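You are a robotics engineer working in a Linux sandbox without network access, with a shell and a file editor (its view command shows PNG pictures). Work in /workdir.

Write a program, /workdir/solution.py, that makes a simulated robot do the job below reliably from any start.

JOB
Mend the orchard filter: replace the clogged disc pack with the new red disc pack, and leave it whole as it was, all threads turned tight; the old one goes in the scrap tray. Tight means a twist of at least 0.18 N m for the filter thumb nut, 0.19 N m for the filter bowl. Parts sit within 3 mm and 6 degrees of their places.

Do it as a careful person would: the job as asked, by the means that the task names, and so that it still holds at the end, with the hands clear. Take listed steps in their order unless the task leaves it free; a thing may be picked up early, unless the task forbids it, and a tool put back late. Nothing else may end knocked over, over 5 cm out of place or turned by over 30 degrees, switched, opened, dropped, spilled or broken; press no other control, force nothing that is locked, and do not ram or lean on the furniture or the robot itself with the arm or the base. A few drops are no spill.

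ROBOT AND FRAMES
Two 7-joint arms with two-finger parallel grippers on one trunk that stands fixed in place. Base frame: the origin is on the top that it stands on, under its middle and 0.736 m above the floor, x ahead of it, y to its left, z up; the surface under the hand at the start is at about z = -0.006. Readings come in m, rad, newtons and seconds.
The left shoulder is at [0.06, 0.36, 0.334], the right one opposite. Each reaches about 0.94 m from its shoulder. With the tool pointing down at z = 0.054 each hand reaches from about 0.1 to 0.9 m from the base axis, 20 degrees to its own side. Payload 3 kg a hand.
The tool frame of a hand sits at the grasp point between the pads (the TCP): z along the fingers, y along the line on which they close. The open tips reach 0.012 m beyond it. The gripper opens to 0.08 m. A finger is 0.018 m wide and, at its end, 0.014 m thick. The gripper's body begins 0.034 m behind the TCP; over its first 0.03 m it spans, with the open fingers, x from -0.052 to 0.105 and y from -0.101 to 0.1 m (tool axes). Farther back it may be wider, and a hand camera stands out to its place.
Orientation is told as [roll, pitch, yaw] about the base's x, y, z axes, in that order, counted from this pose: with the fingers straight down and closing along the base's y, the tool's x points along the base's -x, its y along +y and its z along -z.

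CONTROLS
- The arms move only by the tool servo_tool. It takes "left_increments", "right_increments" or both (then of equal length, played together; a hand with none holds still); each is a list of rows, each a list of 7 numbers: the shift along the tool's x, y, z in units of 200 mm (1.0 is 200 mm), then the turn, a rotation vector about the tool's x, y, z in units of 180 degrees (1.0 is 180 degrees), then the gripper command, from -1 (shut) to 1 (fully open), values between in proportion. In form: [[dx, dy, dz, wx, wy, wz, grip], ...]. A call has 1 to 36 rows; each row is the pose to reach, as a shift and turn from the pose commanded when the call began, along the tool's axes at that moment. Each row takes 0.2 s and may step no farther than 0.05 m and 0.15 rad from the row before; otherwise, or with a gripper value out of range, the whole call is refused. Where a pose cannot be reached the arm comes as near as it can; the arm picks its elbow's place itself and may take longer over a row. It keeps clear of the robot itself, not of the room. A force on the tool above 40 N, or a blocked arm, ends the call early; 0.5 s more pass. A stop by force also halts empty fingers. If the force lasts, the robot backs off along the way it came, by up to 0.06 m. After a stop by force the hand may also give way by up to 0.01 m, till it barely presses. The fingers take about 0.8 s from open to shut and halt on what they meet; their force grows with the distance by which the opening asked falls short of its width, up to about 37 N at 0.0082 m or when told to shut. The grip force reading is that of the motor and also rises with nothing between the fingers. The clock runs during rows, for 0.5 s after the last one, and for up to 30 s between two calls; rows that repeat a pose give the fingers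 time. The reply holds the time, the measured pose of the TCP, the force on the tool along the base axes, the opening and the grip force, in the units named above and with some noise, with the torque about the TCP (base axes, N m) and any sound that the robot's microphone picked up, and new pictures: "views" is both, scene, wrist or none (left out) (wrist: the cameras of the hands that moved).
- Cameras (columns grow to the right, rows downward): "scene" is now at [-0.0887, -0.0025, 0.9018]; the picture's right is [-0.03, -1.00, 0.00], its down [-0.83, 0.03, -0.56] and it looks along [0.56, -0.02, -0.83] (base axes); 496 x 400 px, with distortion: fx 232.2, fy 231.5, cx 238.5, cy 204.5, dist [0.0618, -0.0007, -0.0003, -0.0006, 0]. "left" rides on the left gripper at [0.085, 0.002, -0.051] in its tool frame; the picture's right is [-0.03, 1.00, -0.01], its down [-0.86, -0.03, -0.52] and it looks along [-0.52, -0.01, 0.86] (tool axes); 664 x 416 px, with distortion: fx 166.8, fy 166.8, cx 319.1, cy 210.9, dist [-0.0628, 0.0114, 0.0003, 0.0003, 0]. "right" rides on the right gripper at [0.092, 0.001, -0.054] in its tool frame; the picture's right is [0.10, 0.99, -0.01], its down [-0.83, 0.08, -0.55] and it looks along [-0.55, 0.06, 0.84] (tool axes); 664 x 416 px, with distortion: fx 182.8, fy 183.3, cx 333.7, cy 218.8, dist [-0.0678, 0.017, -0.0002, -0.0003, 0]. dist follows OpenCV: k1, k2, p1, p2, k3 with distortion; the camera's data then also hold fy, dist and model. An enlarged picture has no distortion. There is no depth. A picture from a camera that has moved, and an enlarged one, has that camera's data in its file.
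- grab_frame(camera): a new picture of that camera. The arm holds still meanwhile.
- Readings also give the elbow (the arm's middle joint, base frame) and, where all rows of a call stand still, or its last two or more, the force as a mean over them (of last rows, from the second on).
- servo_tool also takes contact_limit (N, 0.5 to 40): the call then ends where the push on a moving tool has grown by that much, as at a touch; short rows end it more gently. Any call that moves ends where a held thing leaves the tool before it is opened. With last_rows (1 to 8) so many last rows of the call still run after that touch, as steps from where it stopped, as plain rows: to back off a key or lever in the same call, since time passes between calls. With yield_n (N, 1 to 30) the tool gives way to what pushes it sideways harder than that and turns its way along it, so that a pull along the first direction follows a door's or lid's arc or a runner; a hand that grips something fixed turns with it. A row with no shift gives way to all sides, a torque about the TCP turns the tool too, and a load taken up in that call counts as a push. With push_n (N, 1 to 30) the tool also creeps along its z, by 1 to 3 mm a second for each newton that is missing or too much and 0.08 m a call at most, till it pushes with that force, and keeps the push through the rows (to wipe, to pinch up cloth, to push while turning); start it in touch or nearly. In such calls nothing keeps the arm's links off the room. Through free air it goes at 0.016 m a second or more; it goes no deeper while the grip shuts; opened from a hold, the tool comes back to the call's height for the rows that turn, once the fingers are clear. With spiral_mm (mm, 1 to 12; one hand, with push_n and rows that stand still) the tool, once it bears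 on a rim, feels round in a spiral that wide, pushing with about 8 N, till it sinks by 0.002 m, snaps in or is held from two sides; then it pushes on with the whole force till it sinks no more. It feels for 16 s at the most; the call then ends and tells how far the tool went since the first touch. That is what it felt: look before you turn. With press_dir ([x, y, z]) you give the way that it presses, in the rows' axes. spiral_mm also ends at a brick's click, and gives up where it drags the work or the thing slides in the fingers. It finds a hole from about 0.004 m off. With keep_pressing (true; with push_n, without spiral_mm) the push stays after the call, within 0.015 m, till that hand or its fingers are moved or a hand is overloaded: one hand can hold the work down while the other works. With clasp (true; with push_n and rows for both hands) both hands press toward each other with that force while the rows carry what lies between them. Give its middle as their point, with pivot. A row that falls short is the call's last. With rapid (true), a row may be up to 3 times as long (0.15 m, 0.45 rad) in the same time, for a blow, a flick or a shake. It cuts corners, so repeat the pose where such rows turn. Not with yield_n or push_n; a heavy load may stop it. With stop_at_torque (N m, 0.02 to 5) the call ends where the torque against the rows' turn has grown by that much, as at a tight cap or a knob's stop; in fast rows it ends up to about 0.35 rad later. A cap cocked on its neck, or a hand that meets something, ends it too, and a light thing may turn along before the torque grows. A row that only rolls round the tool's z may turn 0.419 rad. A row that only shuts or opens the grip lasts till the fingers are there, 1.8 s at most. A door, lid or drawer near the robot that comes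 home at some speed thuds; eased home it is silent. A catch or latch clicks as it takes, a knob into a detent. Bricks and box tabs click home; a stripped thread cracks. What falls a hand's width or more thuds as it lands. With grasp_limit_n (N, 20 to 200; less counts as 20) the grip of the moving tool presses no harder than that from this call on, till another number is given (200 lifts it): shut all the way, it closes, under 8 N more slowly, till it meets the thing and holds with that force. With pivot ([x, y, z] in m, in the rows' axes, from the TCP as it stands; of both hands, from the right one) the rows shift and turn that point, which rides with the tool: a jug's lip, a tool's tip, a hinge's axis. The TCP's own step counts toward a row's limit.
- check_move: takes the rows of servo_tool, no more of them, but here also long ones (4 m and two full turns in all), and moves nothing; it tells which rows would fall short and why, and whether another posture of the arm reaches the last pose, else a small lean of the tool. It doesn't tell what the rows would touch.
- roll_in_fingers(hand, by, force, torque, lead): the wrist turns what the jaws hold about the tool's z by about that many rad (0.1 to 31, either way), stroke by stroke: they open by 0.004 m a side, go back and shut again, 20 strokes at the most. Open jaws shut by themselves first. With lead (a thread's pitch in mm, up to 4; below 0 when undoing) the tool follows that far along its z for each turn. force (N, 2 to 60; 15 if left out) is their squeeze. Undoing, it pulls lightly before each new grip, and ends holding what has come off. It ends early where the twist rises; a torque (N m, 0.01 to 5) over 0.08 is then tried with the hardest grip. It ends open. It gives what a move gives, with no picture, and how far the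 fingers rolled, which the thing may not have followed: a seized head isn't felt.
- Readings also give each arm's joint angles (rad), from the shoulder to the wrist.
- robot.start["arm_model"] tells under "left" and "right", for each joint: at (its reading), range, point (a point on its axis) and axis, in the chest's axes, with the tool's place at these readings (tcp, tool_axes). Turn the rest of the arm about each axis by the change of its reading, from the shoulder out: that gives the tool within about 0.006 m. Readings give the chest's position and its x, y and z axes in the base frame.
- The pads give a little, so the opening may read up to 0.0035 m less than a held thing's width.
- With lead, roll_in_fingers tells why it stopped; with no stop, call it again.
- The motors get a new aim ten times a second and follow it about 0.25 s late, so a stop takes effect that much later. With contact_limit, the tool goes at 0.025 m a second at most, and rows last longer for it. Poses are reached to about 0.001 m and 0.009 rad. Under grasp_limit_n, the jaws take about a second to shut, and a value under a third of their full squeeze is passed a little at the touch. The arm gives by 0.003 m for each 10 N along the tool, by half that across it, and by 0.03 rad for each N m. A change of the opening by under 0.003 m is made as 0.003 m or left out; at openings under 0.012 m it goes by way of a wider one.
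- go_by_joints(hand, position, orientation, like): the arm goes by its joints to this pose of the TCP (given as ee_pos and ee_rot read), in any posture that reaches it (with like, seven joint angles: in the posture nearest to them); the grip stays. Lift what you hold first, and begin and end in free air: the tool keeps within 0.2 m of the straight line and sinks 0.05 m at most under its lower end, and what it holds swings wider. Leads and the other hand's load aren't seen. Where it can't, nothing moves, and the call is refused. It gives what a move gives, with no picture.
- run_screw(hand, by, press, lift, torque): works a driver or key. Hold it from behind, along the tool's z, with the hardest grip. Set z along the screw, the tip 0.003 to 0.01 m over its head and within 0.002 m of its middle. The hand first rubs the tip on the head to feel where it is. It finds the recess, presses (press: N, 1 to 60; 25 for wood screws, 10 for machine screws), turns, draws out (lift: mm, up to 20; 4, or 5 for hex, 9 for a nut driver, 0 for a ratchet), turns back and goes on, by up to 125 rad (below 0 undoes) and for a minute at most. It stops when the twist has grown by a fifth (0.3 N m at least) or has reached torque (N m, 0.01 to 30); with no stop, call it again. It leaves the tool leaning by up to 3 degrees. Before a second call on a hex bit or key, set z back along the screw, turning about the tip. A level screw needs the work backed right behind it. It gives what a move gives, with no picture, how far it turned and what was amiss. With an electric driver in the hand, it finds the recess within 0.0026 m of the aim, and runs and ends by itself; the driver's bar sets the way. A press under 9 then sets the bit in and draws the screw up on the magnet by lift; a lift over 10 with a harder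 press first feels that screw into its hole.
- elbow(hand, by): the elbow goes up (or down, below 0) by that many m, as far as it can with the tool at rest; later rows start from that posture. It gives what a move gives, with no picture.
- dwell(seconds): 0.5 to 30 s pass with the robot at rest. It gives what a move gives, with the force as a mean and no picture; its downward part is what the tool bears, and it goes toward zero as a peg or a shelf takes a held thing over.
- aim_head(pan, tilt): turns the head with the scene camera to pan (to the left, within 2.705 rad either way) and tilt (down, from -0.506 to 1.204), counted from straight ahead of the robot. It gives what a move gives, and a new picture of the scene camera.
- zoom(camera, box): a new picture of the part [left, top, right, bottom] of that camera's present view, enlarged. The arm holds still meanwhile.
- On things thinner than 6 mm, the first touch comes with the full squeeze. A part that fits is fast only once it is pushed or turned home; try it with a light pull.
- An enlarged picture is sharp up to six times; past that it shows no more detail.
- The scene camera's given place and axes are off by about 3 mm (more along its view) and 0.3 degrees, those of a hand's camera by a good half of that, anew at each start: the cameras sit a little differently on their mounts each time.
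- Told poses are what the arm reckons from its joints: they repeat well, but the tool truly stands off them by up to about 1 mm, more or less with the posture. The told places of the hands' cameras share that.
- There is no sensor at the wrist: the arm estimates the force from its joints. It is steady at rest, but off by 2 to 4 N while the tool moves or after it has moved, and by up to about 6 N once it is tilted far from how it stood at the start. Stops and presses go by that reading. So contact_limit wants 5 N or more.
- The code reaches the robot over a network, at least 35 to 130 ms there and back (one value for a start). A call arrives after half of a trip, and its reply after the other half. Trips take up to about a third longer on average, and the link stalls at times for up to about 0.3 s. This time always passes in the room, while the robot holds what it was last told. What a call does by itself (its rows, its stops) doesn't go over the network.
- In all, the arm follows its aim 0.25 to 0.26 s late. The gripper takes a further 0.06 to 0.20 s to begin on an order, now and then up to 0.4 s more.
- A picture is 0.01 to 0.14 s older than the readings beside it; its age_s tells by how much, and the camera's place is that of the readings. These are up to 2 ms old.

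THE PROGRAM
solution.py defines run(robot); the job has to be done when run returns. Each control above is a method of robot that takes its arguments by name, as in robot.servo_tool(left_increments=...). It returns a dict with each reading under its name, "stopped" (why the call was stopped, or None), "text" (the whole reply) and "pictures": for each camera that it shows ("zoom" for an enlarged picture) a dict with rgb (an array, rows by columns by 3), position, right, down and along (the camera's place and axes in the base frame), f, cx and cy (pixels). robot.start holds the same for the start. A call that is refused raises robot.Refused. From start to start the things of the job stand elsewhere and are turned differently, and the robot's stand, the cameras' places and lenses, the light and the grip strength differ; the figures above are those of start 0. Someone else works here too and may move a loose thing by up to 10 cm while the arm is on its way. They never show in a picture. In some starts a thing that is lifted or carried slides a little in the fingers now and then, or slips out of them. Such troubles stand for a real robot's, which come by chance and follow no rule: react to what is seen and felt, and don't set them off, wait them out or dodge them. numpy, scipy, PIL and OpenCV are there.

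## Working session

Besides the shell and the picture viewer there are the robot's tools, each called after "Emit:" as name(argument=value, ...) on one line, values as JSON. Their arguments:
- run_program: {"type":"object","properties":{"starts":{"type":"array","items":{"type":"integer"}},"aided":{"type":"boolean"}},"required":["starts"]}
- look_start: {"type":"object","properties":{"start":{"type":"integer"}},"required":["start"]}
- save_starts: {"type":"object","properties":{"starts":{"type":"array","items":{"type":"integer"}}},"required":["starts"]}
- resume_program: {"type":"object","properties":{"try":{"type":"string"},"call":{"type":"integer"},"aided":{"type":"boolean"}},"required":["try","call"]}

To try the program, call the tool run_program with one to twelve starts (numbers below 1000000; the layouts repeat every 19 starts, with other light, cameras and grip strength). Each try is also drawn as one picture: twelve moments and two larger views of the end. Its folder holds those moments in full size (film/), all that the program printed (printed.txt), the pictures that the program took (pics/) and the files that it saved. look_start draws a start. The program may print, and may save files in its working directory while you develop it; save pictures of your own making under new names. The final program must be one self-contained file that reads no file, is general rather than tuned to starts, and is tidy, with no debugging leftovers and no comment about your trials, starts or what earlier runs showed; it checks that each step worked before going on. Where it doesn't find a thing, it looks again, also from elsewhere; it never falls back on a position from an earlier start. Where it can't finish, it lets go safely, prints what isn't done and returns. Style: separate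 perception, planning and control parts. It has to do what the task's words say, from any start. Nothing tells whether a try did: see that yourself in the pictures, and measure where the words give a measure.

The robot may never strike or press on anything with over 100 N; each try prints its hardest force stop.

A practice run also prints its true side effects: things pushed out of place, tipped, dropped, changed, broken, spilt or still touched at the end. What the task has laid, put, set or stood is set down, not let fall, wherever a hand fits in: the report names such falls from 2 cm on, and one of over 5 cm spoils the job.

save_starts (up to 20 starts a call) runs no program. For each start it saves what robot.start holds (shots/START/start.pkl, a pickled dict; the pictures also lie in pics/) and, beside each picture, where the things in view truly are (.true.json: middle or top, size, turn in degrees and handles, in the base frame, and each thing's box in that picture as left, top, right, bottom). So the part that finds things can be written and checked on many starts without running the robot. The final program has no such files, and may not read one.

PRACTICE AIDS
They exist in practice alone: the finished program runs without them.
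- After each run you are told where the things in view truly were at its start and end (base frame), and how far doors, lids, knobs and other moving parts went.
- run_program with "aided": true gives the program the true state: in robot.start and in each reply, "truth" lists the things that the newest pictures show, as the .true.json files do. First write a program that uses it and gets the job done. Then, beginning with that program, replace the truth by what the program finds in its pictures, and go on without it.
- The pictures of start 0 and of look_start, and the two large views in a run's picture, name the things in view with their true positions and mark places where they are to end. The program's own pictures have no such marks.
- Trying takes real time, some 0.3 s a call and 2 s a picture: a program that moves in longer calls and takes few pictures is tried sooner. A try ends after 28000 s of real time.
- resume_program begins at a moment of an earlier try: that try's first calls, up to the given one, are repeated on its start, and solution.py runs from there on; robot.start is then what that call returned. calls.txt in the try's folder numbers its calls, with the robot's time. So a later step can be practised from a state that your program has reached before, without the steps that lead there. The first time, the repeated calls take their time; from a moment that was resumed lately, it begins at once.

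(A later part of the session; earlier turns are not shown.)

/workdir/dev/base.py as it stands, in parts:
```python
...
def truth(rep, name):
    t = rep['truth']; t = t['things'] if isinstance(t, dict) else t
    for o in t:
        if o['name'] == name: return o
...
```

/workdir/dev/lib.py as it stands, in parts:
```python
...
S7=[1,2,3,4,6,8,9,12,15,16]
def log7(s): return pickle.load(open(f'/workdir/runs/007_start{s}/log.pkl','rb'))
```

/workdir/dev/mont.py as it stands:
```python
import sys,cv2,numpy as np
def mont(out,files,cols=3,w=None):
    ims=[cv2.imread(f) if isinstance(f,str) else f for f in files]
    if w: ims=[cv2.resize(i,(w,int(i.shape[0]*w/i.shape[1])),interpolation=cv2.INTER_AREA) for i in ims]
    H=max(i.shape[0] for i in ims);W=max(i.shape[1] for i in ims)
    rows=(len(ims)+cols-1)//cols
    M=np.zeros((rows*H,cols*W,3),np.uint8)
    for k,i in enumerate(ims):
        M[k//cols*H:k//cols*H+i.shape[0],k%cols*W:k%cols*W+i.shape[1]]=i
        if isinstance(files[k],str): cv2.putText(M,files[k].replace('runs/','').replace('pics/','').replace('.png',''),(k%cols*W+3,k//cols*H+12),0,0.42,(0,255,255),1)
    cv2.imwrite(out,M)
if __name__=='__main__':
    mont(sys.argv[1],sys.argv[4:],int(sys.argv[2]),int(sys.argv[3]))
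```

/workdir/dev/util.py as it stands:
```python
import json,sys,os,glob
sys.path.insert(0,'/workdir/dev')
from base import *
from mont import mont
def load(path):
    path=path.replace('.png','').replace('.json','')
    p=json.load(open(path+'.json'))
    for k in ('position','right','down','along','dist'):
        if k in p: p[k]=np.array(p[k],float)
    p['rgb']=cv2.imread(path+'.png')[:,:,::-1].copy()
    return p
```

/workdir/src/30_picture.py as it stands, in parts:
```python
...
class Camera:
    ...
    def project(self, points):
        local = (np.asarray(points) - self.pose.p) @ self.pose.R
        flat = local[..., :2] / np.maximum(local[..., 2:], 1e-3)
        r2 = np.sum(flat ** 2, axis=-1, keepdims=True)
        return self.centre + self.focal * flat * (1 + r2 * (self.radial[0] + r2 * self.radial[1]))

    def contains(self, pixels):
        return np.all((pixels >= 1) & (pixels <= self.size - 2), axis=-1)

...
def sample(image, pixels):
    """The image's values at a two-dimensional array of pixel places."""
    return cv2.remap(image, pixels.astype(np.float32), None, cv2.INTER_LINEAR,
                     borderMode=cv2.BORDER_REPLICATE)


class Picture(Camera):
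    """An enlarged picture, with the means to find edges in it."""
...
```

```bash
cd /workdir && cat src/10_head.py src/30_picture.py && cat dev/lib.py dev/t1.py
```

```text
"""Mends the orchard filter: swaps the clogged disc pack for the red one and screws it shut again.

The file has four parts: what is known of the things, perception, planning and control.
All lengths are in metres and all angles in radians; places are in the base frame.
"""
import itertools
import math
from dataclasses import dataclass

import cv2
import numpy as np
from scipy import ndimage
from scipy.spatial.transform import Rotation

# ======================================================================================
# Geometry
# ======================================================================================

X, Y, UP = np.eye(3)
FINGERS_DOWN = np.diag([-1.0, 1.0, -1.0])


def unit(vector):
    return vector / np.linalg.norm(vector, axis=-1, keepdims=True)


def turn(rotation_vector):
    return Rotation.from_rotvec(rotation_vector).as_matrix()


def heading(angle):
    return np.array([math.cos(angle), math.sin(angle), 0.0])


def angle_between(a, b):
    return math.atan2(np.linalg.norm(np.cross(a, b)), a @ b)


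def swing(a, b):
    """The shortest rotation that takes direction a to direction b."""
    normal = np.cross(a, b)
    return turn(normal / max(np.linalg.norm(normal), 1e-12) * angle_between(a, b))


def lattice(reach, step):
    """Shifts on a grid that fills the box of the given half sizes."""
    counts = np.round(np.asarray(reach) / step).astype(int)
    return np.array(list(itertools.product(*(range(-n, n + 1) for n in counts)))) * step


def around(centre, radius):
    return centre + radius * np.vstack([np.eye(3), -np.eye(3)])


class Pose:
    """A rigid placement: position p and rotation R."""

    def __init__(self, p=(0.0, 0.0, 0.0), R=np.eye(3)):
        self.p = np.array(p, float)
        self.R = np.array(R, float)

    def __matmul__(self, other):
        if isinstance(other, Pose):
            return Pose(self.p + self.R @ other.p, self.R @ other.R)
        return np.asarray(other) @ self.R.T + self.p

    def inverse(self):
        return Pose(-self.R.T @ self.p, self.R.T)

    def shifted(self, shift):
        return Pose(self.p + shift, self.R)

    def at_height(self, z):
        return Pose([self.p[0], self.p[1], z], self.R)

    @property
    def axis(self):
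        return self.R[:, 2]

    @property
    def lean(self):
        """The angle between the z axis and the vertical, whichever end is up."""
        return math.acos(min(1.0, abs(self.R[2, 2])))


class Shape:
    """Samples of a solid's edges: point, direction, and the normals of the two faces that meet."""

    def __init__(self, samples):
        self.samples = np.asarray(samples, float)

    def __add__(self, other):
        return Shape(np.concatenate([self.samples, other.samples]))

    @property
    def points(self):
        return self.samples[:, 0]

    def outline(self, eye):
        """The points and directions of the edges that bound the solid as seen from the eye."""
        sight = eye - self.points
        first, second = (np.sum(sight * self.samples[:, k], axis=1) > 0 for k in (2, 3))
        return self.points[first != second], self.samples[first != second, 1]


def polygon(radius, sides):
    return radius * np.array([heading(2 * math.pi * k / sides) for k in range(sides)])


def rectangle(x0, x1, y0, y1):
    return np.array([[x0, y0, 0], [x1, y0, 0], [x1, y1, 0], [x0, y1, 0]], float)


def edge(start, end, first, second, spacing):
    count = max(1, round(np.linalg.norm(end - start) / spacing))
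    return [(start + (end - start) * (k + 0.5) / count, unit(end - start), first, second)
            for k in range(count)]


def prism(corners, low, high, spacing=0.002, ends=(True, True)):
    """An upright prism over a counterclockwise polygon, with or without its lower and upper rim."""
    following = np.roll(corners, -1, axis=0)
    normals = unit(np.cross(following - corners, UP))
    samples = []
    for a, b, normal, previous in zip(corners, following, normals, np.roll(normals, 1, axis=0)):
        samples += edge(a + low * UP, a + high * UP, normal, previous, spacing)
        for wanted, z, face in zip(ends, (low, high), (-UP, UP)):
            if wanted:
                samples += edge(a + z * UP, b + z * UP, normal, face, spacing)
    return Shape(samples)


def mouths(corners, heights, spacing=0.002):
    """Rims that show whenever their face does; a face at a negative height looks down."""
    return Shape([sample for z in heights for a, b in zip(corners, np.roll(corners, -1, axis=0))
                  for sample in edge(a + z * UP, b + z * UP, np.sign(z) * UP, 0 * UP, spacing)])


# ======================================================================================
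# Perception
# ======================================================================================


class Camera:
    """A camera's place and lens."""

    def __init__(self, data):
        axes = np.column_stack([data["right"], data["down"], data["along"]])
        self.pose = Pose(data["position"], Rotation.from_matrix(axes).as_matrix())
        self.focal = np.array([data["f"], data.get("fy", data["f"])])
        self.centre = np.array([data["cx"], data["cy"]])
        self.radial = data["dist"][:2] if "dist" in data else (0.0, 0.0)
        self.size = np.array(data["rgb"].shape[1::-1])

    def project(self, points):
        local = (np.asarray(points) - self.pose.p) @ self.pose.R
        flat = local[..., :2] / np.maximum(local[..., 2:], 1e-3)
        r2 = np.sum(flat ** 2, axis=-1, keepdims=True)
        return self.centre + self.focal * flat * (1 + r2 * (self.radial[0] + r2 * self.radial[1]))

    def contains(self, pixels):
        return np.all((pixels >= 1) & (pixels <= self.size - 2), axis=-1)

    def pixels_per_metre(self, point):
        return self.focal[0] / max((point - self.pose.p) @ self.pose.axis, 0.02)

    def box_round(self, points):
        """The box to enlarge so that the points fill the picture, at most six times."""
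        pixels = self.project(points)
        low, high = pixels.min(axis=0), pixels.max(axis=0)
        half = self.size / 2 * np.clip(np.max((high - low) / self.size), 1 / 6, 1)
        middle = np.clip((low + high) / 2, half, self.size - half)
        return [int(round(v)) for v in (*(middle - half), *(middle + half))]


def sample(image, pixels):
    """The image's values at a two-dimensional array of pixel places."""
    return cv2.remap(image, pixels.astype(np.float32), None, cv2.INTER_LINEAR,
                     borderMode=cv2.BORDER_REPLICATE)


class Picture(Camera):
    """An enlarged picture, with the means to find edges in it."""

    def __init__(self, data):
        super().__init__(data)
        self.rgb = data["rgb"].astype(np.float32)
        self.tone = np.log(self.rgb + 25)
        self._smoothed = {}
        self._directions = {}

    def smoothed(self, sigma):
        if sigma not in self._smoothed:
            self._smoothed[sigma] = cv2.GaussianBlur(self.rgb, (0, 0), sigma)
        return self._smoothed[sigma]

    def directions(self, sigma):
        """Per pixel the doubled angle of the edge there, as a vector that fades for weak edges."""
        if sigma not in self._directions:
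            gy, gx = np.gradient(cv2.GaussianBlur(self.tone, (0, 0), sigma), axis=(0, 1))
            xx, yy, xy = (np.sum(a * b, axis=2) for a, b in ((gx, gx), (gy, gy), (gx, gy)))
            total = xx + yy + (0.05 / math.hypot(sigma, 1)) ** 2
            self._directions[sigma] = np.dstack([(xx - yy) / total, 2 * xy / total])
        return self._directions[sigma]

    def outline(self, shape, pose):
        """The shape's outline: its points in the base frame and their normals in the picture."""
        points, directions = shape.outline(pose.inverse() @ self.pose.p)
        points = pose @ points
        along = unit(self.project(points + 1e-4 * directions @ pose.R.T) - self.project(points))
        return points, np.column_stack([-along[:, 1], along[:, 0]])

    def agreement(self, shape, pose, shifts, step):
        """For each shift of the pose, how well the outline follows edges, from -1 to 1."""
        points, normals = self.outline(shape, pose)
        sigma = 2 ** (round(2 * math.log2(max(1, 0.5 * step * self.pixels_per_metre(points[0])))) / 2)
        doubled = np.column_stack([normals[:, 0] ** 2 - normals[:, 1] ** 2,
                                   2 * normals[:, 0] * normals[:, 1]])
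        pixels = self.project(points + shifts[:, None])
        match = np.sum(sample(self.directions(sigma), pixels) * doubled, axis=2)
        return np.mean(match * self.contains(pixels), axis=1)

    def nearest_edges(self, pixels, normals, reach):
        """Along each normal: the distance to the clearest edge nearby, and its weight (0 to 1)."""
        steps = np.linspace(-reach - 1, reach + 1, 2 * round(2 * reach) + 5)
        spacing = steps[1] - steps[0]
        line = pixels[:, None] + steps[:, None] * normals[:, None]
        aside = np.column_stack([normals[:, 1], -normals[:, 0]])[:, None]
        profile = np.mean([sample(self.smoothed(1.0), line + k * aside) for k in (-2, 0, 2)], axis=0)
        slope = np.linalg.norm(np.gradient(profile, spacing, axis=1), axis=2)
        level = ndimage.maximum_filter1d(profile.mean(axis=2), 13, axis=1) + 25
        peak = slope >= ndimage.maximum_filter1d(slope, 3, axis=1)
        peak[:, [0, -1]] = False
        clarity = peak * slope / (slope + 0.05 * level)
        best = np.clip(np.argmax(clarity * np.exp(-0.5 * (steps / reach) ** 2), axis=1),
                       1, len(steps) - 2)
        rows = np.arange(len(pixels))
        before, at, after = (slope[rows, best + k] for k in (-1, 0, 1))
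        fine = np.clip(0.5 * (before - after) / np.minimum(before - 2 * at + after, -1e-6), -1, 1)
        weight = np.clip((clarity[rows, best] - 0.15) / 0.35, 0, 1) * self.contains(pixels)
        return steps[best] + fine * spacing, weight


@dataclass
class Fit:
    pose: Pose
    support: float      # the share of the outline that lies on edges


def refine(pictures, shape, pose, slack, reach):
    """Pulls the shape's outline onto the edges near it.

    slack tells how far the pose may plausibly be off: three shifts and three turns in its own axes.
    """
    start, support = pose, 0.0
    stiffness = np.diag(1 / np.maximum(slack, 1e-6) ** 2)
    for shrink in (1, 1, 0.7, 0.5, 0.35, 0.25, 0.2, 0.2):
        off = np.r_[pose.R.T @ (pose.p - start.p), Rotation.from_matrix(start.R.T @ pose.R).as_rotvec()]
        matrix, pull, supports = stiffness.copy(), -stiffness @ off, []
        for picture in pictures:
            points, normals = picture.outline(shape, pose)
            pixels = picture.project(points)
            scale = picture.pixels_per_metre(points.mean(axis=0))
            span = max(2.0, shrink * reach * scale)
            gap, weight = picture.nearest_edges(pixels, normals, span)
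            supports.append(np.mean(weight * np.exp(-0.5 * (gap / max(0.8, 0.00025 * scale)) ** 2)))
            motions = [*pose.R.T, *(np.cross(axis, points - pose.p) for axis in pose.R.T)]
            slopes = np.column_stack([np.sum((picture.project(points + 1e-5 * m) - pixels) * normals,
                                             axis=1) / 1e-5 for m in motions])
            weight = weight / (1 + (2 * gap / span) ** 2) ** 2 / (0.5 * span) ** 2
            matrix += slopes.T @ (slopes * weight[:, None])
            pull += slopes.T @ (weight * gap)
        change = np.linalg.solve(matrix, pull)
        pose = pose @ Pose(change[:3], turn(change[3:]))
        support = float(np.mean(supports))
    return Fit(pose, support)


def search(pictures, shape, poses, shifts, step, slack, keep=4):
    """The best fit of the shape among the given poses, each tried at all shifts."""
    ranked = []
    for pose in poses:
        scores = sum(picture.agreement(shape, pose, shifts, step) for picture in pictures)
        for _ in range(math.ceil(keep / len(poses))):
            best = np.argmax(scores)
            ranked.append((scores[best], pose.shifted(shifts[best])))
            scores[np.linalg.norm(shifts - shifts[best], axis=1) < 2.5 * step] = -np.inf
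    ranked.sort(key=lambda entry: -entry[0])
    fits = [refine(pictures, shape, pose, slack, 1.5 * step) for _, pose in ranked[:keep]]
    return max(fits, key=lambda fit: fit.support)


import glob,pickle,json,sys,time
for _f in sorted(glob.glob('/workdir/src/*.py')): exec(compile(open(_f).read(),_f,'exec'))
sys.path.insert(0,'/workdir/dev')
from mont import mont
from util import load, truth
np.set_printoptions(precision=4,suppress=True,linewidth=200)
def tool_of(r): return Pose(r['right_ee_pos'],Rotation.from_euler('xyz',r['right_ee_rot']).as_matrix()@FINGERS_DOWN)
def draw(pic,shape,pose,im=None,col=(0,0,255),txt=None):
    if im is None: im=np.ascontiguousarray(pic.rgb[:,:,::-1].astype(np.uint8))
    for u,v in pic.project(pic.outline(shape,pose)[0]): cv2.circle(im,(int(u*16),int(v*16)),20,col,-1,cv2.LINE_AA,4)
    if txt: cv2.putText(im,txt,(5,25),0,0.8,(0,0,255),2)
    return im
S7=[1,2,3,4,6,8,9,12,15,16]
def log7(s): return pickle.load(open(f'/workdir/runs/007_start{s}/log.pkl','rb'))
from lib import *
knob=prism(polygon(0.0166,12),-0.018,-0.001,ends=(False,True))+mouths(polygon(0.0156,12),[1e-6])
ims=[]
for s in S7[:3]:
    L=log7(s); B=truth(L['start'],'filter bowl'); K=np.array([*B['centre'][:2],B['foot_top_z'][1]])
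    for k in (0,3):
        pic=Picture(L[f'knob{k}']['pictures']['zoom'])
        t=time.time()
        f=search([pic],knob,[Pose(K,turn(UP*a)) for a in np.arange(4)*np.pi/24],lattice([.008,.008,.008],.001),.001,[.01,.01,.01,0,0,.3])
        print(s,k,(f.pose.p-K)*1000,f.support,time.time()-t)
        ims.append(draw(pic,knob,f.pose))
    ims.append(L['fing5']['pictures']['zoom']['rgb'][:,:,::-1])
mont('/workdir/my/a.png',ims,3)
```

```bash
cd /workdir && cat dev/base.py dev/util.py dev/mont.py dev/short.sh; echo ------; cat solution.py | tail -120
```

```text
import numpy as np, cv2, pickle, time
from scipy.spatial.transform import Rotation as Rot
DOWN = np.diag([-1.0, 1.0, -1.0])
def rpy_to_R(rpy): return Rot.from_euler('xyz', rpy).as_matrix() @ DOWN
def R_to_rpy(R): return Rot.from_matrix(R @ DOWN).as_euler('xyz')
class Arm:
    def __init__(s, robot, side):
        s.r = robot; s.side = side; s.last = robot.start; s.sync()
        w = s.last[side+'_grip_width']
        s.g = 1.0 if w > 0.078 else (-1.0 if s.last[side+'_gripper_force']>5 else w/0.04-1)
    def get(s, k): return np.array(s.last[s.side+'_'+k])
    def sync(s):
        s.p = s.get('ee_pos'); s.R = rpy_to_R(s.get('ee_rot'))
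    def show(s, tag=''):
        L=s.last
        print(f"[{L['clock']:.1f}] {tag} pos", s.get('ee_pos'), 'rot', s.get('ee_rot'), 'F', s.get('wrist_force'), 'T', s.get('torque'), 'w', s.get('grip_width'), 'gf', s.get('gripper_force'), 'stop', L['stopped'])
    def move(s, p=None, R=None, g=None, step=0.04, ang=0.14, hold=0, **kw):
        p = s.p if p is None else np.array(p, float); R = s.R if R is None else R
        if g is not None: s.g = g
        while True:
            d = s.R.T @ (p - s.p); w = Rot.from_matrix(s.R.T @ R).as_rotvec()
            n = max(1, int(np.ceil(max(np.linalg.norm(d)/step, np.linalg.norm(w)/ang))))
            m = min(n, 36-hold)
            rows = [[*(d*k/n/0.2), *(w*k/n/np.pi), s.g] for k in range(1, m+1)]
            rows += [rows[-1]]*hold
            s.last = s.r.servo_tool(**{s.side+'_increments': [[float(v) for v in r] for r in rows]}, **kw)
            if s.last['stopped']:
                s.sync(); return s.last
            s.p = s.p + s.R @ d*m/n; s.R = s.R @ Rot.from_rotvec(w*m/n).as_matrix()
            if m == n: return s.last
def save(name, pic):
    cv2.imwrite(name+'.png', pic['rgb'][:, :, ::-1])
def project(pic, P):
    P = np.atleast_2d(P) - pic['position']
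    z = P @ pic['along']; x = P @ pic['right'] / z; y = P @ pic['down'] / z
    if pic.get('dist') is not None:
        k1,k2,p1,p2,k3 = pic['dist']; r2 = x*x+y*y; g = 1+r2*(k1+r2*(k2+r2*k3))
        x, y = x*g+2*p1*x*y+p2*(r2+2*x*x), y*g+p1*(r2+2*y*y)+2*p2*x*y
    return np.stack([pic['cx']+pic['f']*x, pic['cy']+pic.get('fy',pic['f'])*y], -1)
def zoom_at(robot, cam, pic, P, half):
    u, v = project(pic, P)[0]; H, W = pic['rgb'].shape[:2]
    hv = half*H/W
    u = np.clip(u, half, W-half); v = np.clip(v, hv, H-hv)
    return robot.zoom(camera=cam, box=[int(u-half), int(v-hv), int(u+half), int(v+hv)])
def truth(rep, name):
    t = rep['truth']; t = t['things'] if isinstance(t, dict) else t
    for o in t:
        if o['name'] == name: return o
def pose(yaw, tilt=0.0): return rpy_to_R([0, np.radians(tilt), np.radians(yaw)])
def extra(rep):
    keep=[l for l in rep['text'].split('\n') if not l.startswith(('left_','right_','chest','head pan','clock','left joints'))]
    print('    >>', ' | '.join(keep))
def side(robot, P, half=56):
    pic = robot.grab_frame(camera='left')['pictures']['left'] if not hasattr(side,'pic') else side.pic
    side.pic = pic
    r = zoom_at(robot,'left',pic,P,half)
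    t = r.get('truth')
    if t:
        t = t['things'] if isinstance(t, dict) else t
        print('    truth', [(o['name'],o.get('centre'),o.get('yaw'),o.get('tilt')) for o in t if o['name'] in side.names])
    return r
side.names = ['filter bowl','filter head','filter thumb nut']
def zoom_pts(robot, cam, pic, P):
    uv = project(pic, np.array(P)); H, W = pic['rgb'].shape[:2]
    lo, hi = uv.min(0), uv.max(0); c=(lo+hi)/2
    half = min(W/2, max((hi-lo)[0]/2, (hi-lo)[1]/2*W/H, W/12)); hv=half*H/W
    u = np.clip(c[0], half, W-half); v = np.clip(c[1], hv, H-hv)
    return robot.zoom(camera=cam, box=[float(u-half), float(v-hv), float(u+half), float(v+hv)])
def cube(c, r): return np.array(c)+r*np.vstack([np.eye(3),-np.eye(3)])
def handcam(robot, a):
    s=robot.start; c=handcam.c if hasattr(handcam,'c') else None
    if c is None:
        s = s if ('right' in s['pictures'] and 'right_ee_rot' in s) else robot.servo_tool(right_increments=[[0,0,0,0,0,0,a.g]],views='wrist')
        p=s['pictures']['right']; R=rpy_to_R(s['right_ee_rot'])
        c=dict(p); c['position']=R.T@(p['position']-s['right_ee_pos'])
        for k in ('right','down','along'): c[k]=R.T@p[k]
        handcam.c=c
    R=rpy_to_R(a.get('ee_rot')); o=dict(c); o['position']=a.get('ee_pos')+R@c['position']
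    for k in ('right','down','along'): o[k]=R@c[k]
    return o
def settle(a, target, tol=0.00025, n=5):
    for k in range(n):
        e = np.array(target) - a.get('ee_pos'); e[2]=0
        print('   settle', np.round(e*1000,1)[:2])
        if np.linalg.norm(e) < tol: break
        a.move(a.p+e)
def roll(a, ang, dz=0.0, step=0.40, **kw):
    n=int(np.ceil(abs(ang)/step))
    rows=[[0,0,dz*k/n/0.2,0,0,ang*k/n/np.pi,a.g] for k in range(1,n+1)]
    a.last=a.r.servo_tool(right_increments=rows,**kw)
    if a.last['stopped']: a.sync()
    else:
        a.p=a.p+a.R[:,2]*dz; a.R=a.R@Rot.from_rotvec([0,0,ang]).as_matrix()
    a.show(f'roll {ang:.1f} j7 {a.get("joint angles")[6]}')
import json,sys,os,glob
sys.path.insert(0,'/workdir/dev')
from base import *
from mont import mont
def load(path):
    path=path.replace('.png','').replace('.json','')
    p=json.load(open(path+'.json'))
    for k in ('position','right','down','along','dist'):
        if k in p: p[k]=np.array(p[k],float)
    p['rgb']=cv2.imread(path+'.png')[:,:,::-1].copy()
    return p
import sys,cv2,numpy as np
def mont(out,files,cols=3,w=None):
    ims=[cv2.imread(f) if isinstance(f,str) else f for f in files]
    if w: ims=[cv2.resize(i,(w,int(i.shape[0]*w/i.shape[1])),interpolation=cv2.INTER_AREA) for i in ims]
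    H=max(i.shape[0] for i in ims);W=max(i.shape[1] for i in ims)
    rows=(len(ims)+cols-1)//cols
    M=np.zeros((rows*H,cols*W,3),np.uint8)
    for k,i in enumerate(ims):
        M[k//cols*H:k//cols*H+i.shape[0],k%cols*W:k%cols*W+i.shape[1]]=i
        if isinstance(files[k],str): cv2.putText(M,files[k].replace('runs/','').replace('pics/','').replace('.png',''),(k%cols*W+3,k//cols*H+12),0,0.42,(0,255,255),1)
    cv2.imwrite(out,M)
if __name__=='__main__':
    mont(sys.argv[1],sys.argv[4:],int(sys.argv[2]),int(sys.argv[3]))
sed -e 's/pos \[[^]]* \([0-9.]*\) *\] rot \[[^]]* \([-0-9.e+]*\) *\]/z \1 yaw \2/' -e 's/right joints allow[^|]*|//' -e 's/; the commanded pose.*//' -e 's/stops so far[^|]*//' $1 | cut -c1-170
------
from scipy.spatial.transform import Rotation as Rot
DOWN = np.diag([-1.0, 1.0, -1.0])
def rpy_to_R(rpy): return Rot.from_euler('xyz', rpy).as_matrix() @ DOWN
def R_to_rpy(R): return Rot.from_matrix(R @ DOWN).as_euler('xyz')
class Arm:
    def __init__(s, robot, side):
        s.r = robot; s.side = side; s.last = robot.start; s.sync()
        w = s.last[side+'_grip_width']
        s.g = 1.0 if w > 0.078 else (-1.0 if s.last[side+'_gripper_force']>5 else w/0.04-1)
    def get(s, k): return np.array(s.last[s.side+'_'+k])
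    def sync(s):
        s.p = s.get('ee_pos'); s.R = rpy_to_R(s.get('ee_rot'))
    def show(s, tag=''):
        L=s.last
        print(f"[{L['clock']:.1f}] {tag} pos", s.get('ee_pos'), 'rot', s.get('ee_rot'), 'F', s.get('wrist_force'), 'T', s.get('torque'), 'w', s.get('grip_width'), 'gf', s.get('gripper_force'), 'stop', L['stopped'])
    def move(s, p=None, R=None, g=None, step=0.04, ang=0.14, hold=0, **kw):
        p = s.p if p is None else np.array(p, float); R = s.R if R is None else R
        if g is not None: s.g = g
        while True:
            d = s.R.T @ (p - s.p); w = Rot.from_matrix(s.R.T @ R).as_rotvec()
            n = max(1, int(np.ceil(max(np.linalg.norm(d)/step, np.linalg.norm(w)/ang))))
            m = min(n, 36-hold)
            rows = [[*(d*k/n/0.2), *(w*k/n/np.pi), s.g] for k in range(1, m+1)]
            rows += [rows[-1]]*hold
            s.last = s.r.servo_tool(**{s.side+'_increments': [[float(v) for v in r] for r in rows]}, **kw)
            if s.last['stopped']:
                s.sync(); return s.last
            s.p = s.p + s.R @ d*m/n; s.R = s.R @ Rot.from_rotvec(w*m/n).as_matrix()
            if m == n: return s.last
def save(name, pic):
    cv2.imwrite(name+'.png', pic['rgb'][:, :, ::-1])
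def project(pic, P):
    P = np.atleast_2d(P) - pic['position']
    z = P @ pic['along']; x = P @ pic['right'] / z; y = P @ pic['down'] / z
    if pic.get('dist') is not None:
        k1,k2,p1,p2,k3 = pic['dist']; r2 = x*x+y*y; g = 1+r2*(k1+r2*(k2+r2*k3))
        x, y = x*g+2*p1*x*y+p2*(r2+2*x*x), y*g+p1*(r2+2*y*y)+2*p2*x*y
    return np.stack([pic['cx']+pic['f']*x, pic['cy']+pic.get('fy',pic['f'])*y], -1)
def zoom_at(robot, cam, pic, P, half):
    u, v = project(pic, P)[0]; H, W = pic['rgb'].shape[:2]
    hv = half*H/W
    u = np.clip(u, half, W-half); v = np.clip(v, hv, H-hv)
    return robot.zoom(camera=cam, box=[int(u-half), int(v-hv), int(u+half), int(v+hv)])
def truth(rep, name):
    t = rep['truth']; t = t['things'] if isinstance(t, dict) else t
    for o in t:
        if o['name'] == name: return o
def pose(yaw, tilt=0.0): return rpy_to_R([0, np.radians(tilt), np.radians(yaw)])
def extra(rep):
    keep=[l for l in rep['text'].split('\n') if not l.startswith(('left_','right_','chest','head pan','clock','left joints'))]
    print('    >>', ' | '.join(keep))
def side(robot, P, half=56):
    pic = robot.grab_frame(camera='left')['pictures']['left'] if not hasattr(side,'pic') else side.pic
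    side.pic = pic
    r = zoom_at(robot,'left',pic,P,half)
    t = r.get('truth')
    if t:
        t = t['things'] if isinstance(t, dict) else t
        print('    truth', [(o['name'],o.get('centre'),o.get('yaw'),o.get('tilt')) for o in t if o['name'] in side.names])
    return r
side.names = ['filter bowl','filter head','filter thumb nut']
def zoom_pts(robot, cam, pic, P):
    uv = project(pic, np.array(P)); H, W = pic['rgb'].shape[:2]
    lo, hi = uv.min(0), uv.max(0); c=(lo+hi)/2
    half = min(W/2, max((hi-lo)[0]/2, (hi-lo)[1]/2*W/H, W/12)); hv=half*H/W
    u = np.clip(c[0], half, W-half); v = np.clip(c[1], hv, H-hv)
    return robot.zoom(camera=cam, box=[float(u-half), float(v-hv), float(u+half), float(v+hv)])
def cube(c, r): return np.array(c)+r*np.vstack([np.eye(3),-np.eye(3)])
def handcam(robot, a):
    s=robot.start; c=handcam.c if hasattr(handcam,'c') else None
    if c is None:
        s = s if ('right' in s['pictures'] and 'right_ee_rot' in s) else robot.servo_tool(right_increments=[[0,0,0,0,0,0,a.g]],views='wrist')
        p=s['pictures']['right']; R=rpy_to_R(s['right_ee_rot'])
        c=dict(p); c['position']=R.T@(p['position']-s['right_ee_pos'])
        for k in ('right','down','along'): c[k]=R.T@p[k]
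        handcam.c=c
    R=rpy_to_R(a.get('ee_rot')); o=dict(c); o['position']=a.get('ee_pos')+R@c['position']
    for k in ('right','down','along'): o[k]=R@c[k]
    return o
def settle(a, target, tol=0.00025, n=5):
    for k in range(n):
        e = np.array(target) - a.get('ee_pos'); e[2]=0
        print('   settle', np.round(e*1000,1)[:2])
        if np.linalg.norm(e) < tol: break
        a.move(a.p+e)
def roll(a, ang, dz=0.0, step=0.40, **kw):
    n=int(np.ceil(abs(ang)/step))
    rows=[[0,0,dz*k/n/0.2,0,0,ang*k/n/np.pi,a.g] for k in range(1,n+1)]
    a.last=a.r.servo_tool(right_increments=rows,**kw)
    if a.last['stopped']: a.sync()
    else:
        a.p=a.p+a.R[:,2]*dz; a.R=a.R@Rot.from_rotvec([0,0,ang]).as_matrix()
    a.show(f'roll {ang:.1f} j7 {a.get("joint angles")[6]}')
def ramp(robot,a,P,n,d=0.06):
    for k in range(n):
        roll(a,d,step=0.03)
        if 'sound' in a.last['text'] or 'heard' in a.last['text']: extra(a.last)
        if k%3==2: side(robot,P)
def run(robot):
    C=np.array([0.4833,-0.0978,-0.006]); Z=np.array([0,0,1.])
    a = Arm(robot, 'right'); a.g=0.4
    side.names=['filter thumb nut','filter head']
    a.move(C+Z*0.1565,contact_limit=8); a.move(g=-1); a.show('shut'); side(robot,C+Z*0.15)
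    ramp(robot,a,C+Z*0.15,9)
    a.move(g=0.4,hold=2);a.show('open')
    a.move(a.p+Z*0.06); a.move([0.531,-0.481,0.22],pose(0))
    a.move([0.531,-0.481,0.16],hold=2)
    zoom_pts(robot,'right',handcam(robot,a),cube([0.531,-0.481,0.07],0.09))
    a.move([0.531,-0.481,0.130],contact_limit=8); a.move(g=-1); a.show('bowl')
    a.move(a.p+Z*0.19); a.move(C+Z*0.32,pose(90)); roll(a,-(a.get('joint angles')[6]+3.0))
    zoom_pts(robot,'right',handcam(robot,a),cube(a.p-Z*0.06,0.09))
    side.names=['filter bowl','filter head']
    a.move([a.p[0],a.p[1],0.18],step=0.004,contact_limit=6); a.show('down'); side(robot,C+Z*0.06)
    for k in range(5):
        roll(a,5.0,0.0024,stop_at_torque=0.25); side(robot,C+Z*0.06)
        if a.last['stopped']: break
        a.move(g=0.1); roll(a,-5.0); a.move(g=-1)
    roll(a,-0.6,step=0.1); side(robot,C+Z*0.06)
    a.move(g=0.1); roll(a,-(a.get('joint angles')[6]+1.0)); a.move(g=-1)
    ramp(robot,a,C+Z*0.06,18)
```

```bash
cd /workdir/dev && cat > t2.py <<'E'
from lib import *
L=log7(1)
print(L.keys())
print(L['start'].keys())
for o in L['start']['truth'] if isinstance(L['start']['truth'],list) else L['start']['truth']['things']: print(o)
ims=[L[k]['pictures']['zoom']['rgb'][:,:,::-1] for k in ('tile0','tile1','tile2','tile3','scene_filter')]
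print([i.shape for i in ims])
ims.append(L['start']['pictures']['scene']['rgb'][:,:,::-1])
mont('/workdir/my/a.png',ims,3)
print(L['start']['arm_model']['right'])
E
python3 t2.py
```

```text
dict_keys(['start', 'tile0', 'tile1', 'tile2', 'tile3', 'scene_filter', 'knob0', 'knob1', 'fing1', 'knob2', 'knob3', 'fing3', 'red', 'fing5'])
dict_keys(['stopped', 'text', 'clock', 'left_ee_pos', 'left_ee_rot', 'left_wrist_force', 'left_torque', 'left_grip_width', 'left_gripper_force', 'left_joint angles', 'left_elbow', 'right_ee_pos', 'right_ee_rot', 'right_wrist_force', 'right_torque', 'right_grip_width', 'right_gripper_force', 'right_joint angles', 'right_elbow', 'chest position', 'chest axes', 'head pan, tilt', 'truth', 'pictures', 'arm_model'])
{'name': 'filter head', 'centre': [0.49, -0.037, 0.078], 'size': [0.2, 0.13, 0.156], 'yaw': 129.0, 'tilt': 0, 'foot_top_z': [-0.001, 0.156]}
{'name': 'red disc pack', 'centre': [0.525, -0.292, 0.018], 'size': [0.042, 0.042, 0.022], 'yaw': 100.0, 'tilt': 0, 'foot_top_z': [0.007, 0.029]}
{'name': 'yellow disc pack', 'centre': [0.49, -0.037, 0.1], 'size': [0.042, 0.042, 0.022], 'yaw': 129.0, 'tilt': 0, 'foot_top_z': [0.089, 0.111]}
{'name': 'blue disc pack', 'centre': [0.49, -0.037, 0.122], 'size': [0.042, 0.042, 0.022], 'yaw': 129.0, 'tilt': 0, 'foot_top_z': [0.111, 0.133]}
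{'name': 'filter collar', 'centre': [0.49, -0.037, 0.138], 'size': [0.042, 0.042, 0.01], 'yaw': 129.0, 'tilt': 0, 'foot_top_z': [0.133, 0.143]}
{'name': 'filter thumb nut', 'centre': [0.49, -0.037, 0.153], 'size': [0.03, 0.029, 0.016], 'yaw': -101.0, 'tilt': 0, 'foot_top_z': [0.145, 0.161]}
{'name': 'filter bowl', 'centre': [0.49, -0.037, 0.127], 'size': [0.059, 0.058, 0.139], 'yaw': -21.0, 'tilt': 0, 'foot_top_z': [0.057, 0.196]}
{'name': 'clogged disc pack', 'centre': [0.49, -0.037, 0.078], 'size': [0.042, 0.042, 0.022], 'yaw': 129.0, 'tilt': 0, 'foot_top_z': [0.067, 0.089]}
{'name': 'filter scrap', 'top': [0.405, 0.178, 0.003], 'size': [0.134, 0.104], 'yaw': 92.0}
{'name': 'filter spares board', 'centre': [0.536, -0.327, 0.008], 'size': [0.14, 0.12, 0.018], 'yaw': 107.0, 'tilt': 0, 'foot_top_z': [-0.001, 0.017]}
[(394, 496, 3), (394, 496, 3), (394, 496, 3), (394, 496, 3), (394, 496, 3)]
{'at': [0.12095, 0.00803, 0.08203, 2.03889, -0.00332, 1.09275, 0.20525], 'range': [[-2.86234, 2.86234], [-1.72788, 1.72788], [-2.86234, 2.86234], [0.10472, 3.03687], [-2.86234, 2.86234], [-0.57596, 3.12414], [-3.64774, 2.07694]], 'point': [[0.06, -0.36, 0.0], [0.06, -0.36, 0.0], [0.0625, -0.3597, 0.316], [0.1433, -0.3431, 0.3154], [0.5146, -0.2666, 0.2127], [0.5146, -0.2666, 0.2127], [0.6011, -0.2489, 0.1059]], 'axis': [[0.0, 0.0, 1.0], [-0.1206, 0.9927, 0.0], [0.008, 0.001, 1.0], [-0.2016, 0.9795, 0.0007], [0.8705, 0.1795, -0.4583], [-0.203, 0.9792, -0.0022], [0.0024, -0.0018, -1.0]], 'slides': [False, False, False, False, False, False, False], 'tcp': [0.6013, -0.2491, 0.0059], 'tool_axes': [[-1.0, 0.0008, -0.0024], [0.0008, 1.0, -0.0018], [0.0024, -0.0018, -1.0]]}
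```

View /workdir/my/a.png

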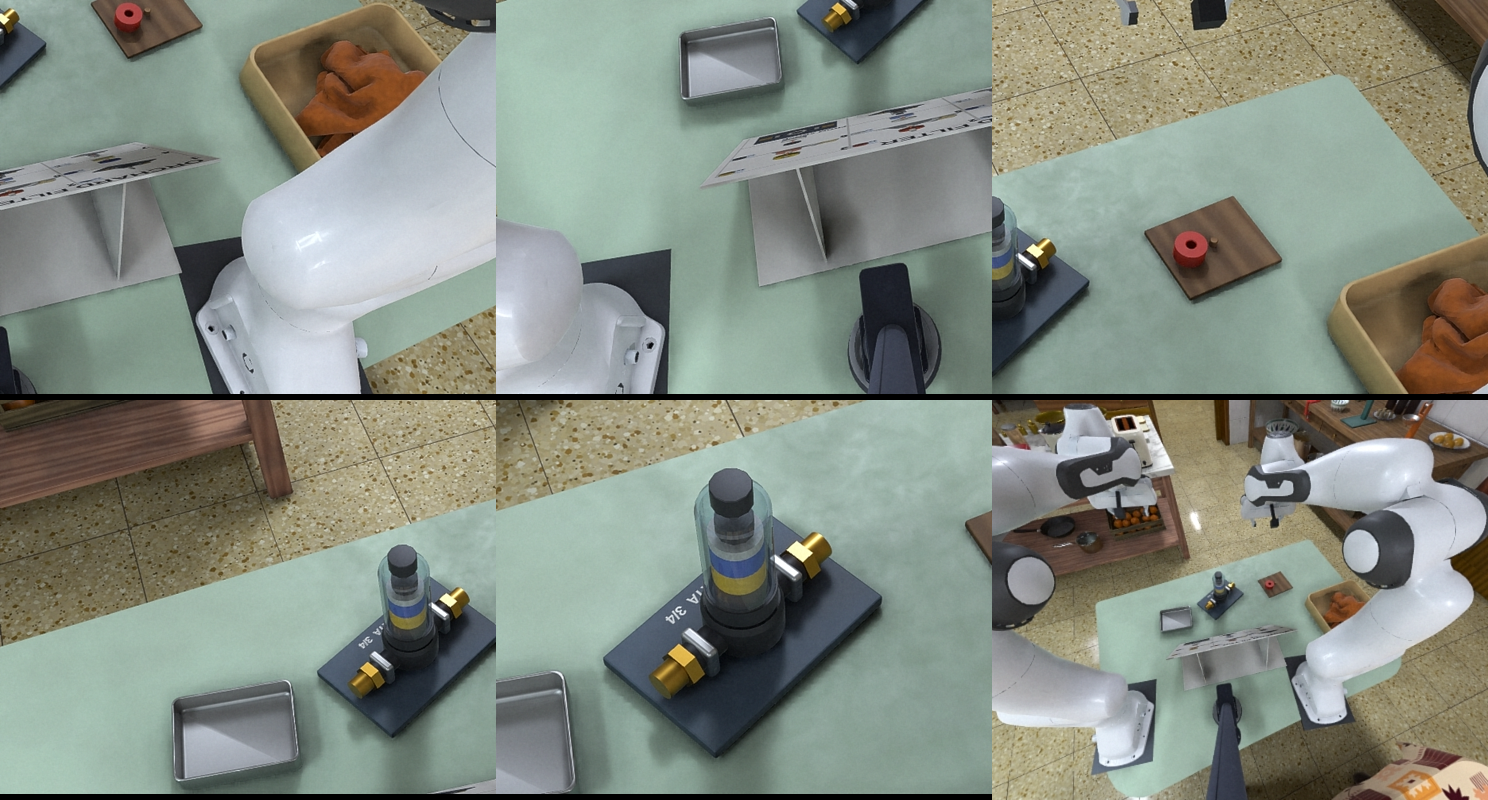

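```bash
cd /workdir/dev && cat > t2.py <<'E'
from lib import *
ims=[]
for s in S7:
    L=log7(s); z=truth(L['start'],'filter head')['foot_top_z'][0]
    xs=np.arange(0.9,0.05,-0.002); ys=np.arange(0.45,-0.65,-0.002)
    G=np.dstack([*np.meshgrid(xs,ys,indexing='ij'),np.full((len(xs),len(ys)),z)])
    M=np.zeros(G.shape,np.float32)
    for k in range(4):
        p=Picture(L[f'tile{k}']['pictures']['zoom']); px=p.project(G); m=p.contains(px)
        M[m]=sample(p.rgb,px)[m]
    im=np.ascontiguousarray(M[:,:,::-1].astype(np.uint8))
    for x in np.arange(0.1,0.9,0.1):
        for y in np.arange(-0.6,0.45,0.1): cv2.circle(im,(int((0.45-y)/0.002),int((0.9-x)/0.002)),1,(0,0,255),-1)
    cv2.putText(im,str(s),(5,25),0,0.8,(0,0,255),2)
    ims.append(im)
mont('/workdir/my/a.png',ims,3)
E
python3 t2.py
```

```text
(no output)
```

View /workdir/my/a.png

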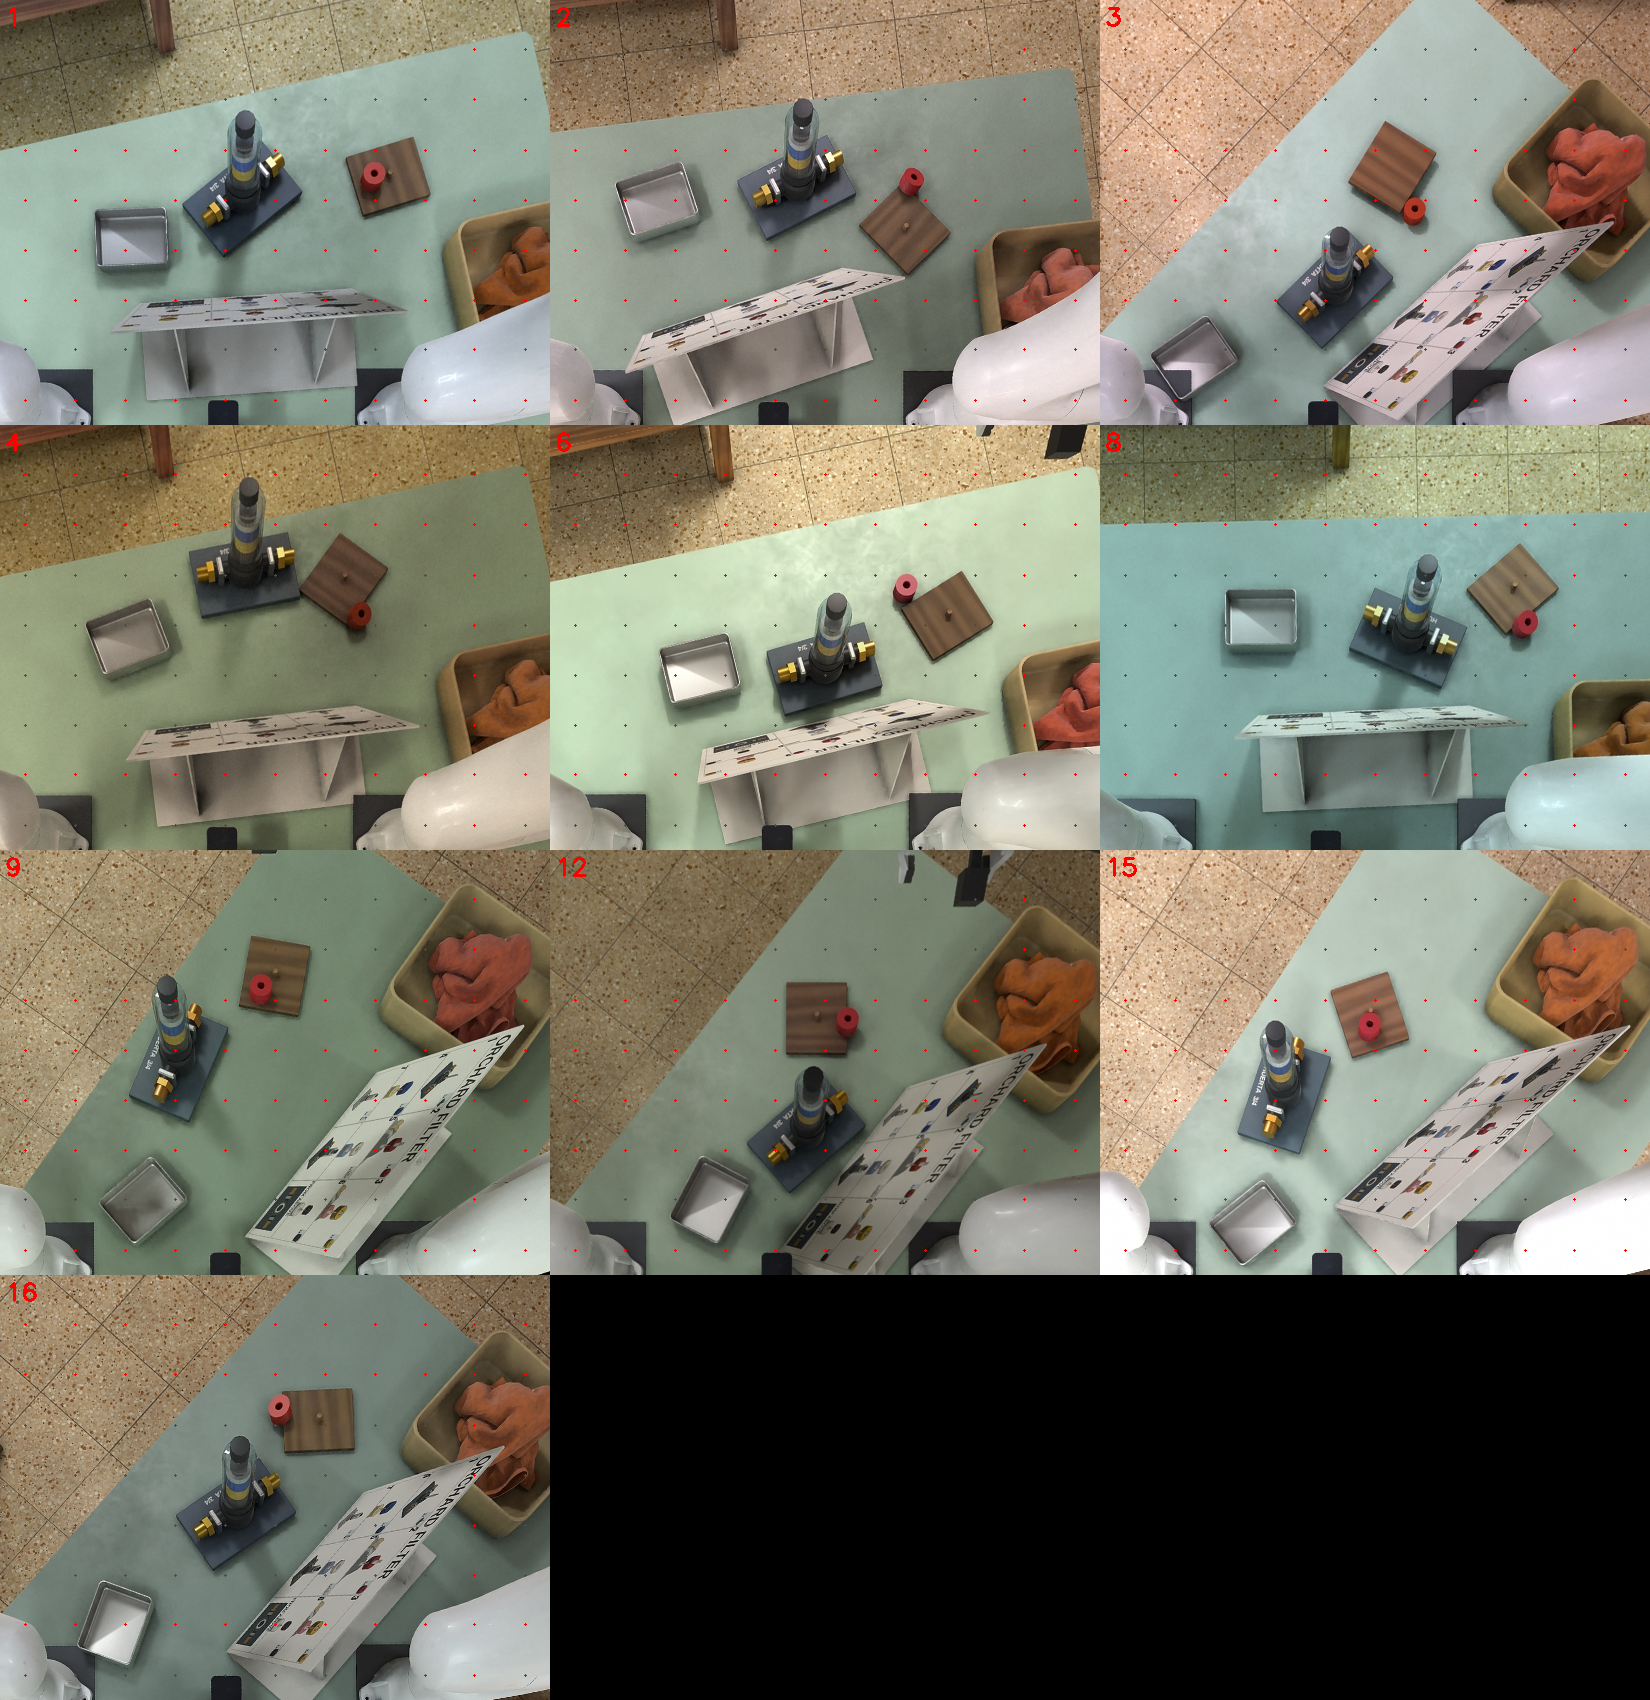

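```bash
cd /workdir/dev && cat > t2.py <<'E'
from lib import *
ims=[]
for s in S7[:6]:
    L=log7(s); p=Picture(L['fing1']['pictures']['zoom'])
    im=np.ascontiguousarray(p.rgb[:,:,::-1].astype(np.uint8))
    im=(255*(im/255.)**0.6).astype(np.uint8)
    print(L['fing1'].keys())
    ims.append(im)
mont('/workdir/my/a.png',ims,2)
E
python3 t2.py; sed -n 1,40p ../runs/007_start1/calls.txt | cut -c1-150
```

```text
dict_keys(['stopped', 'text', '2.69 times; it has an f, cx and cy of its own', 'truth', 'pictures'])
dict_keys(['stopped', 'text', '2.65 times; it has an f, cx and cy of its own', 'truth', 'pictures'])
dict_keys(['stopped', 'text', '2.74 times; it has an f, cx and cy of its own', 'truth', 'pictures'])
dict_keys(['stopped', 'text', '1.93 times; it has an f, cx and cy of its own', 'truth', 'pictures'])
dict_keys(['stopped', 'text', '2.46 times; it has an f, cx and cy of its own', 'truth', 'pictures'])
dict_keys(['stopped', 'text', '2.26 times; it has an f, cx and cy of its own', 'truth', 'pictures'])
1 0.1 s zoom
2 0.1 s zoom
3 0.2 s zoom
4 0.3 s zoom
5 0.3 s zoom
6 3.5 s servo_tool
7 5.6 s servo_tool
8 7.2 s servo_tool
9 7.2 s zoom
10 10.6 s servo_tool
11 10.7 s zoom
12 10.8 s zoom
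13 15.9 s servo_tool
14 16.0 s zoom
15 19.2 s servo_tool
16 19.2 s zoom
17 19.3 s zoom
18 21.3 s servo_tool
19 26.2 s servo_tool
20 26.3 s zoom
21 26.4 s zoom
```

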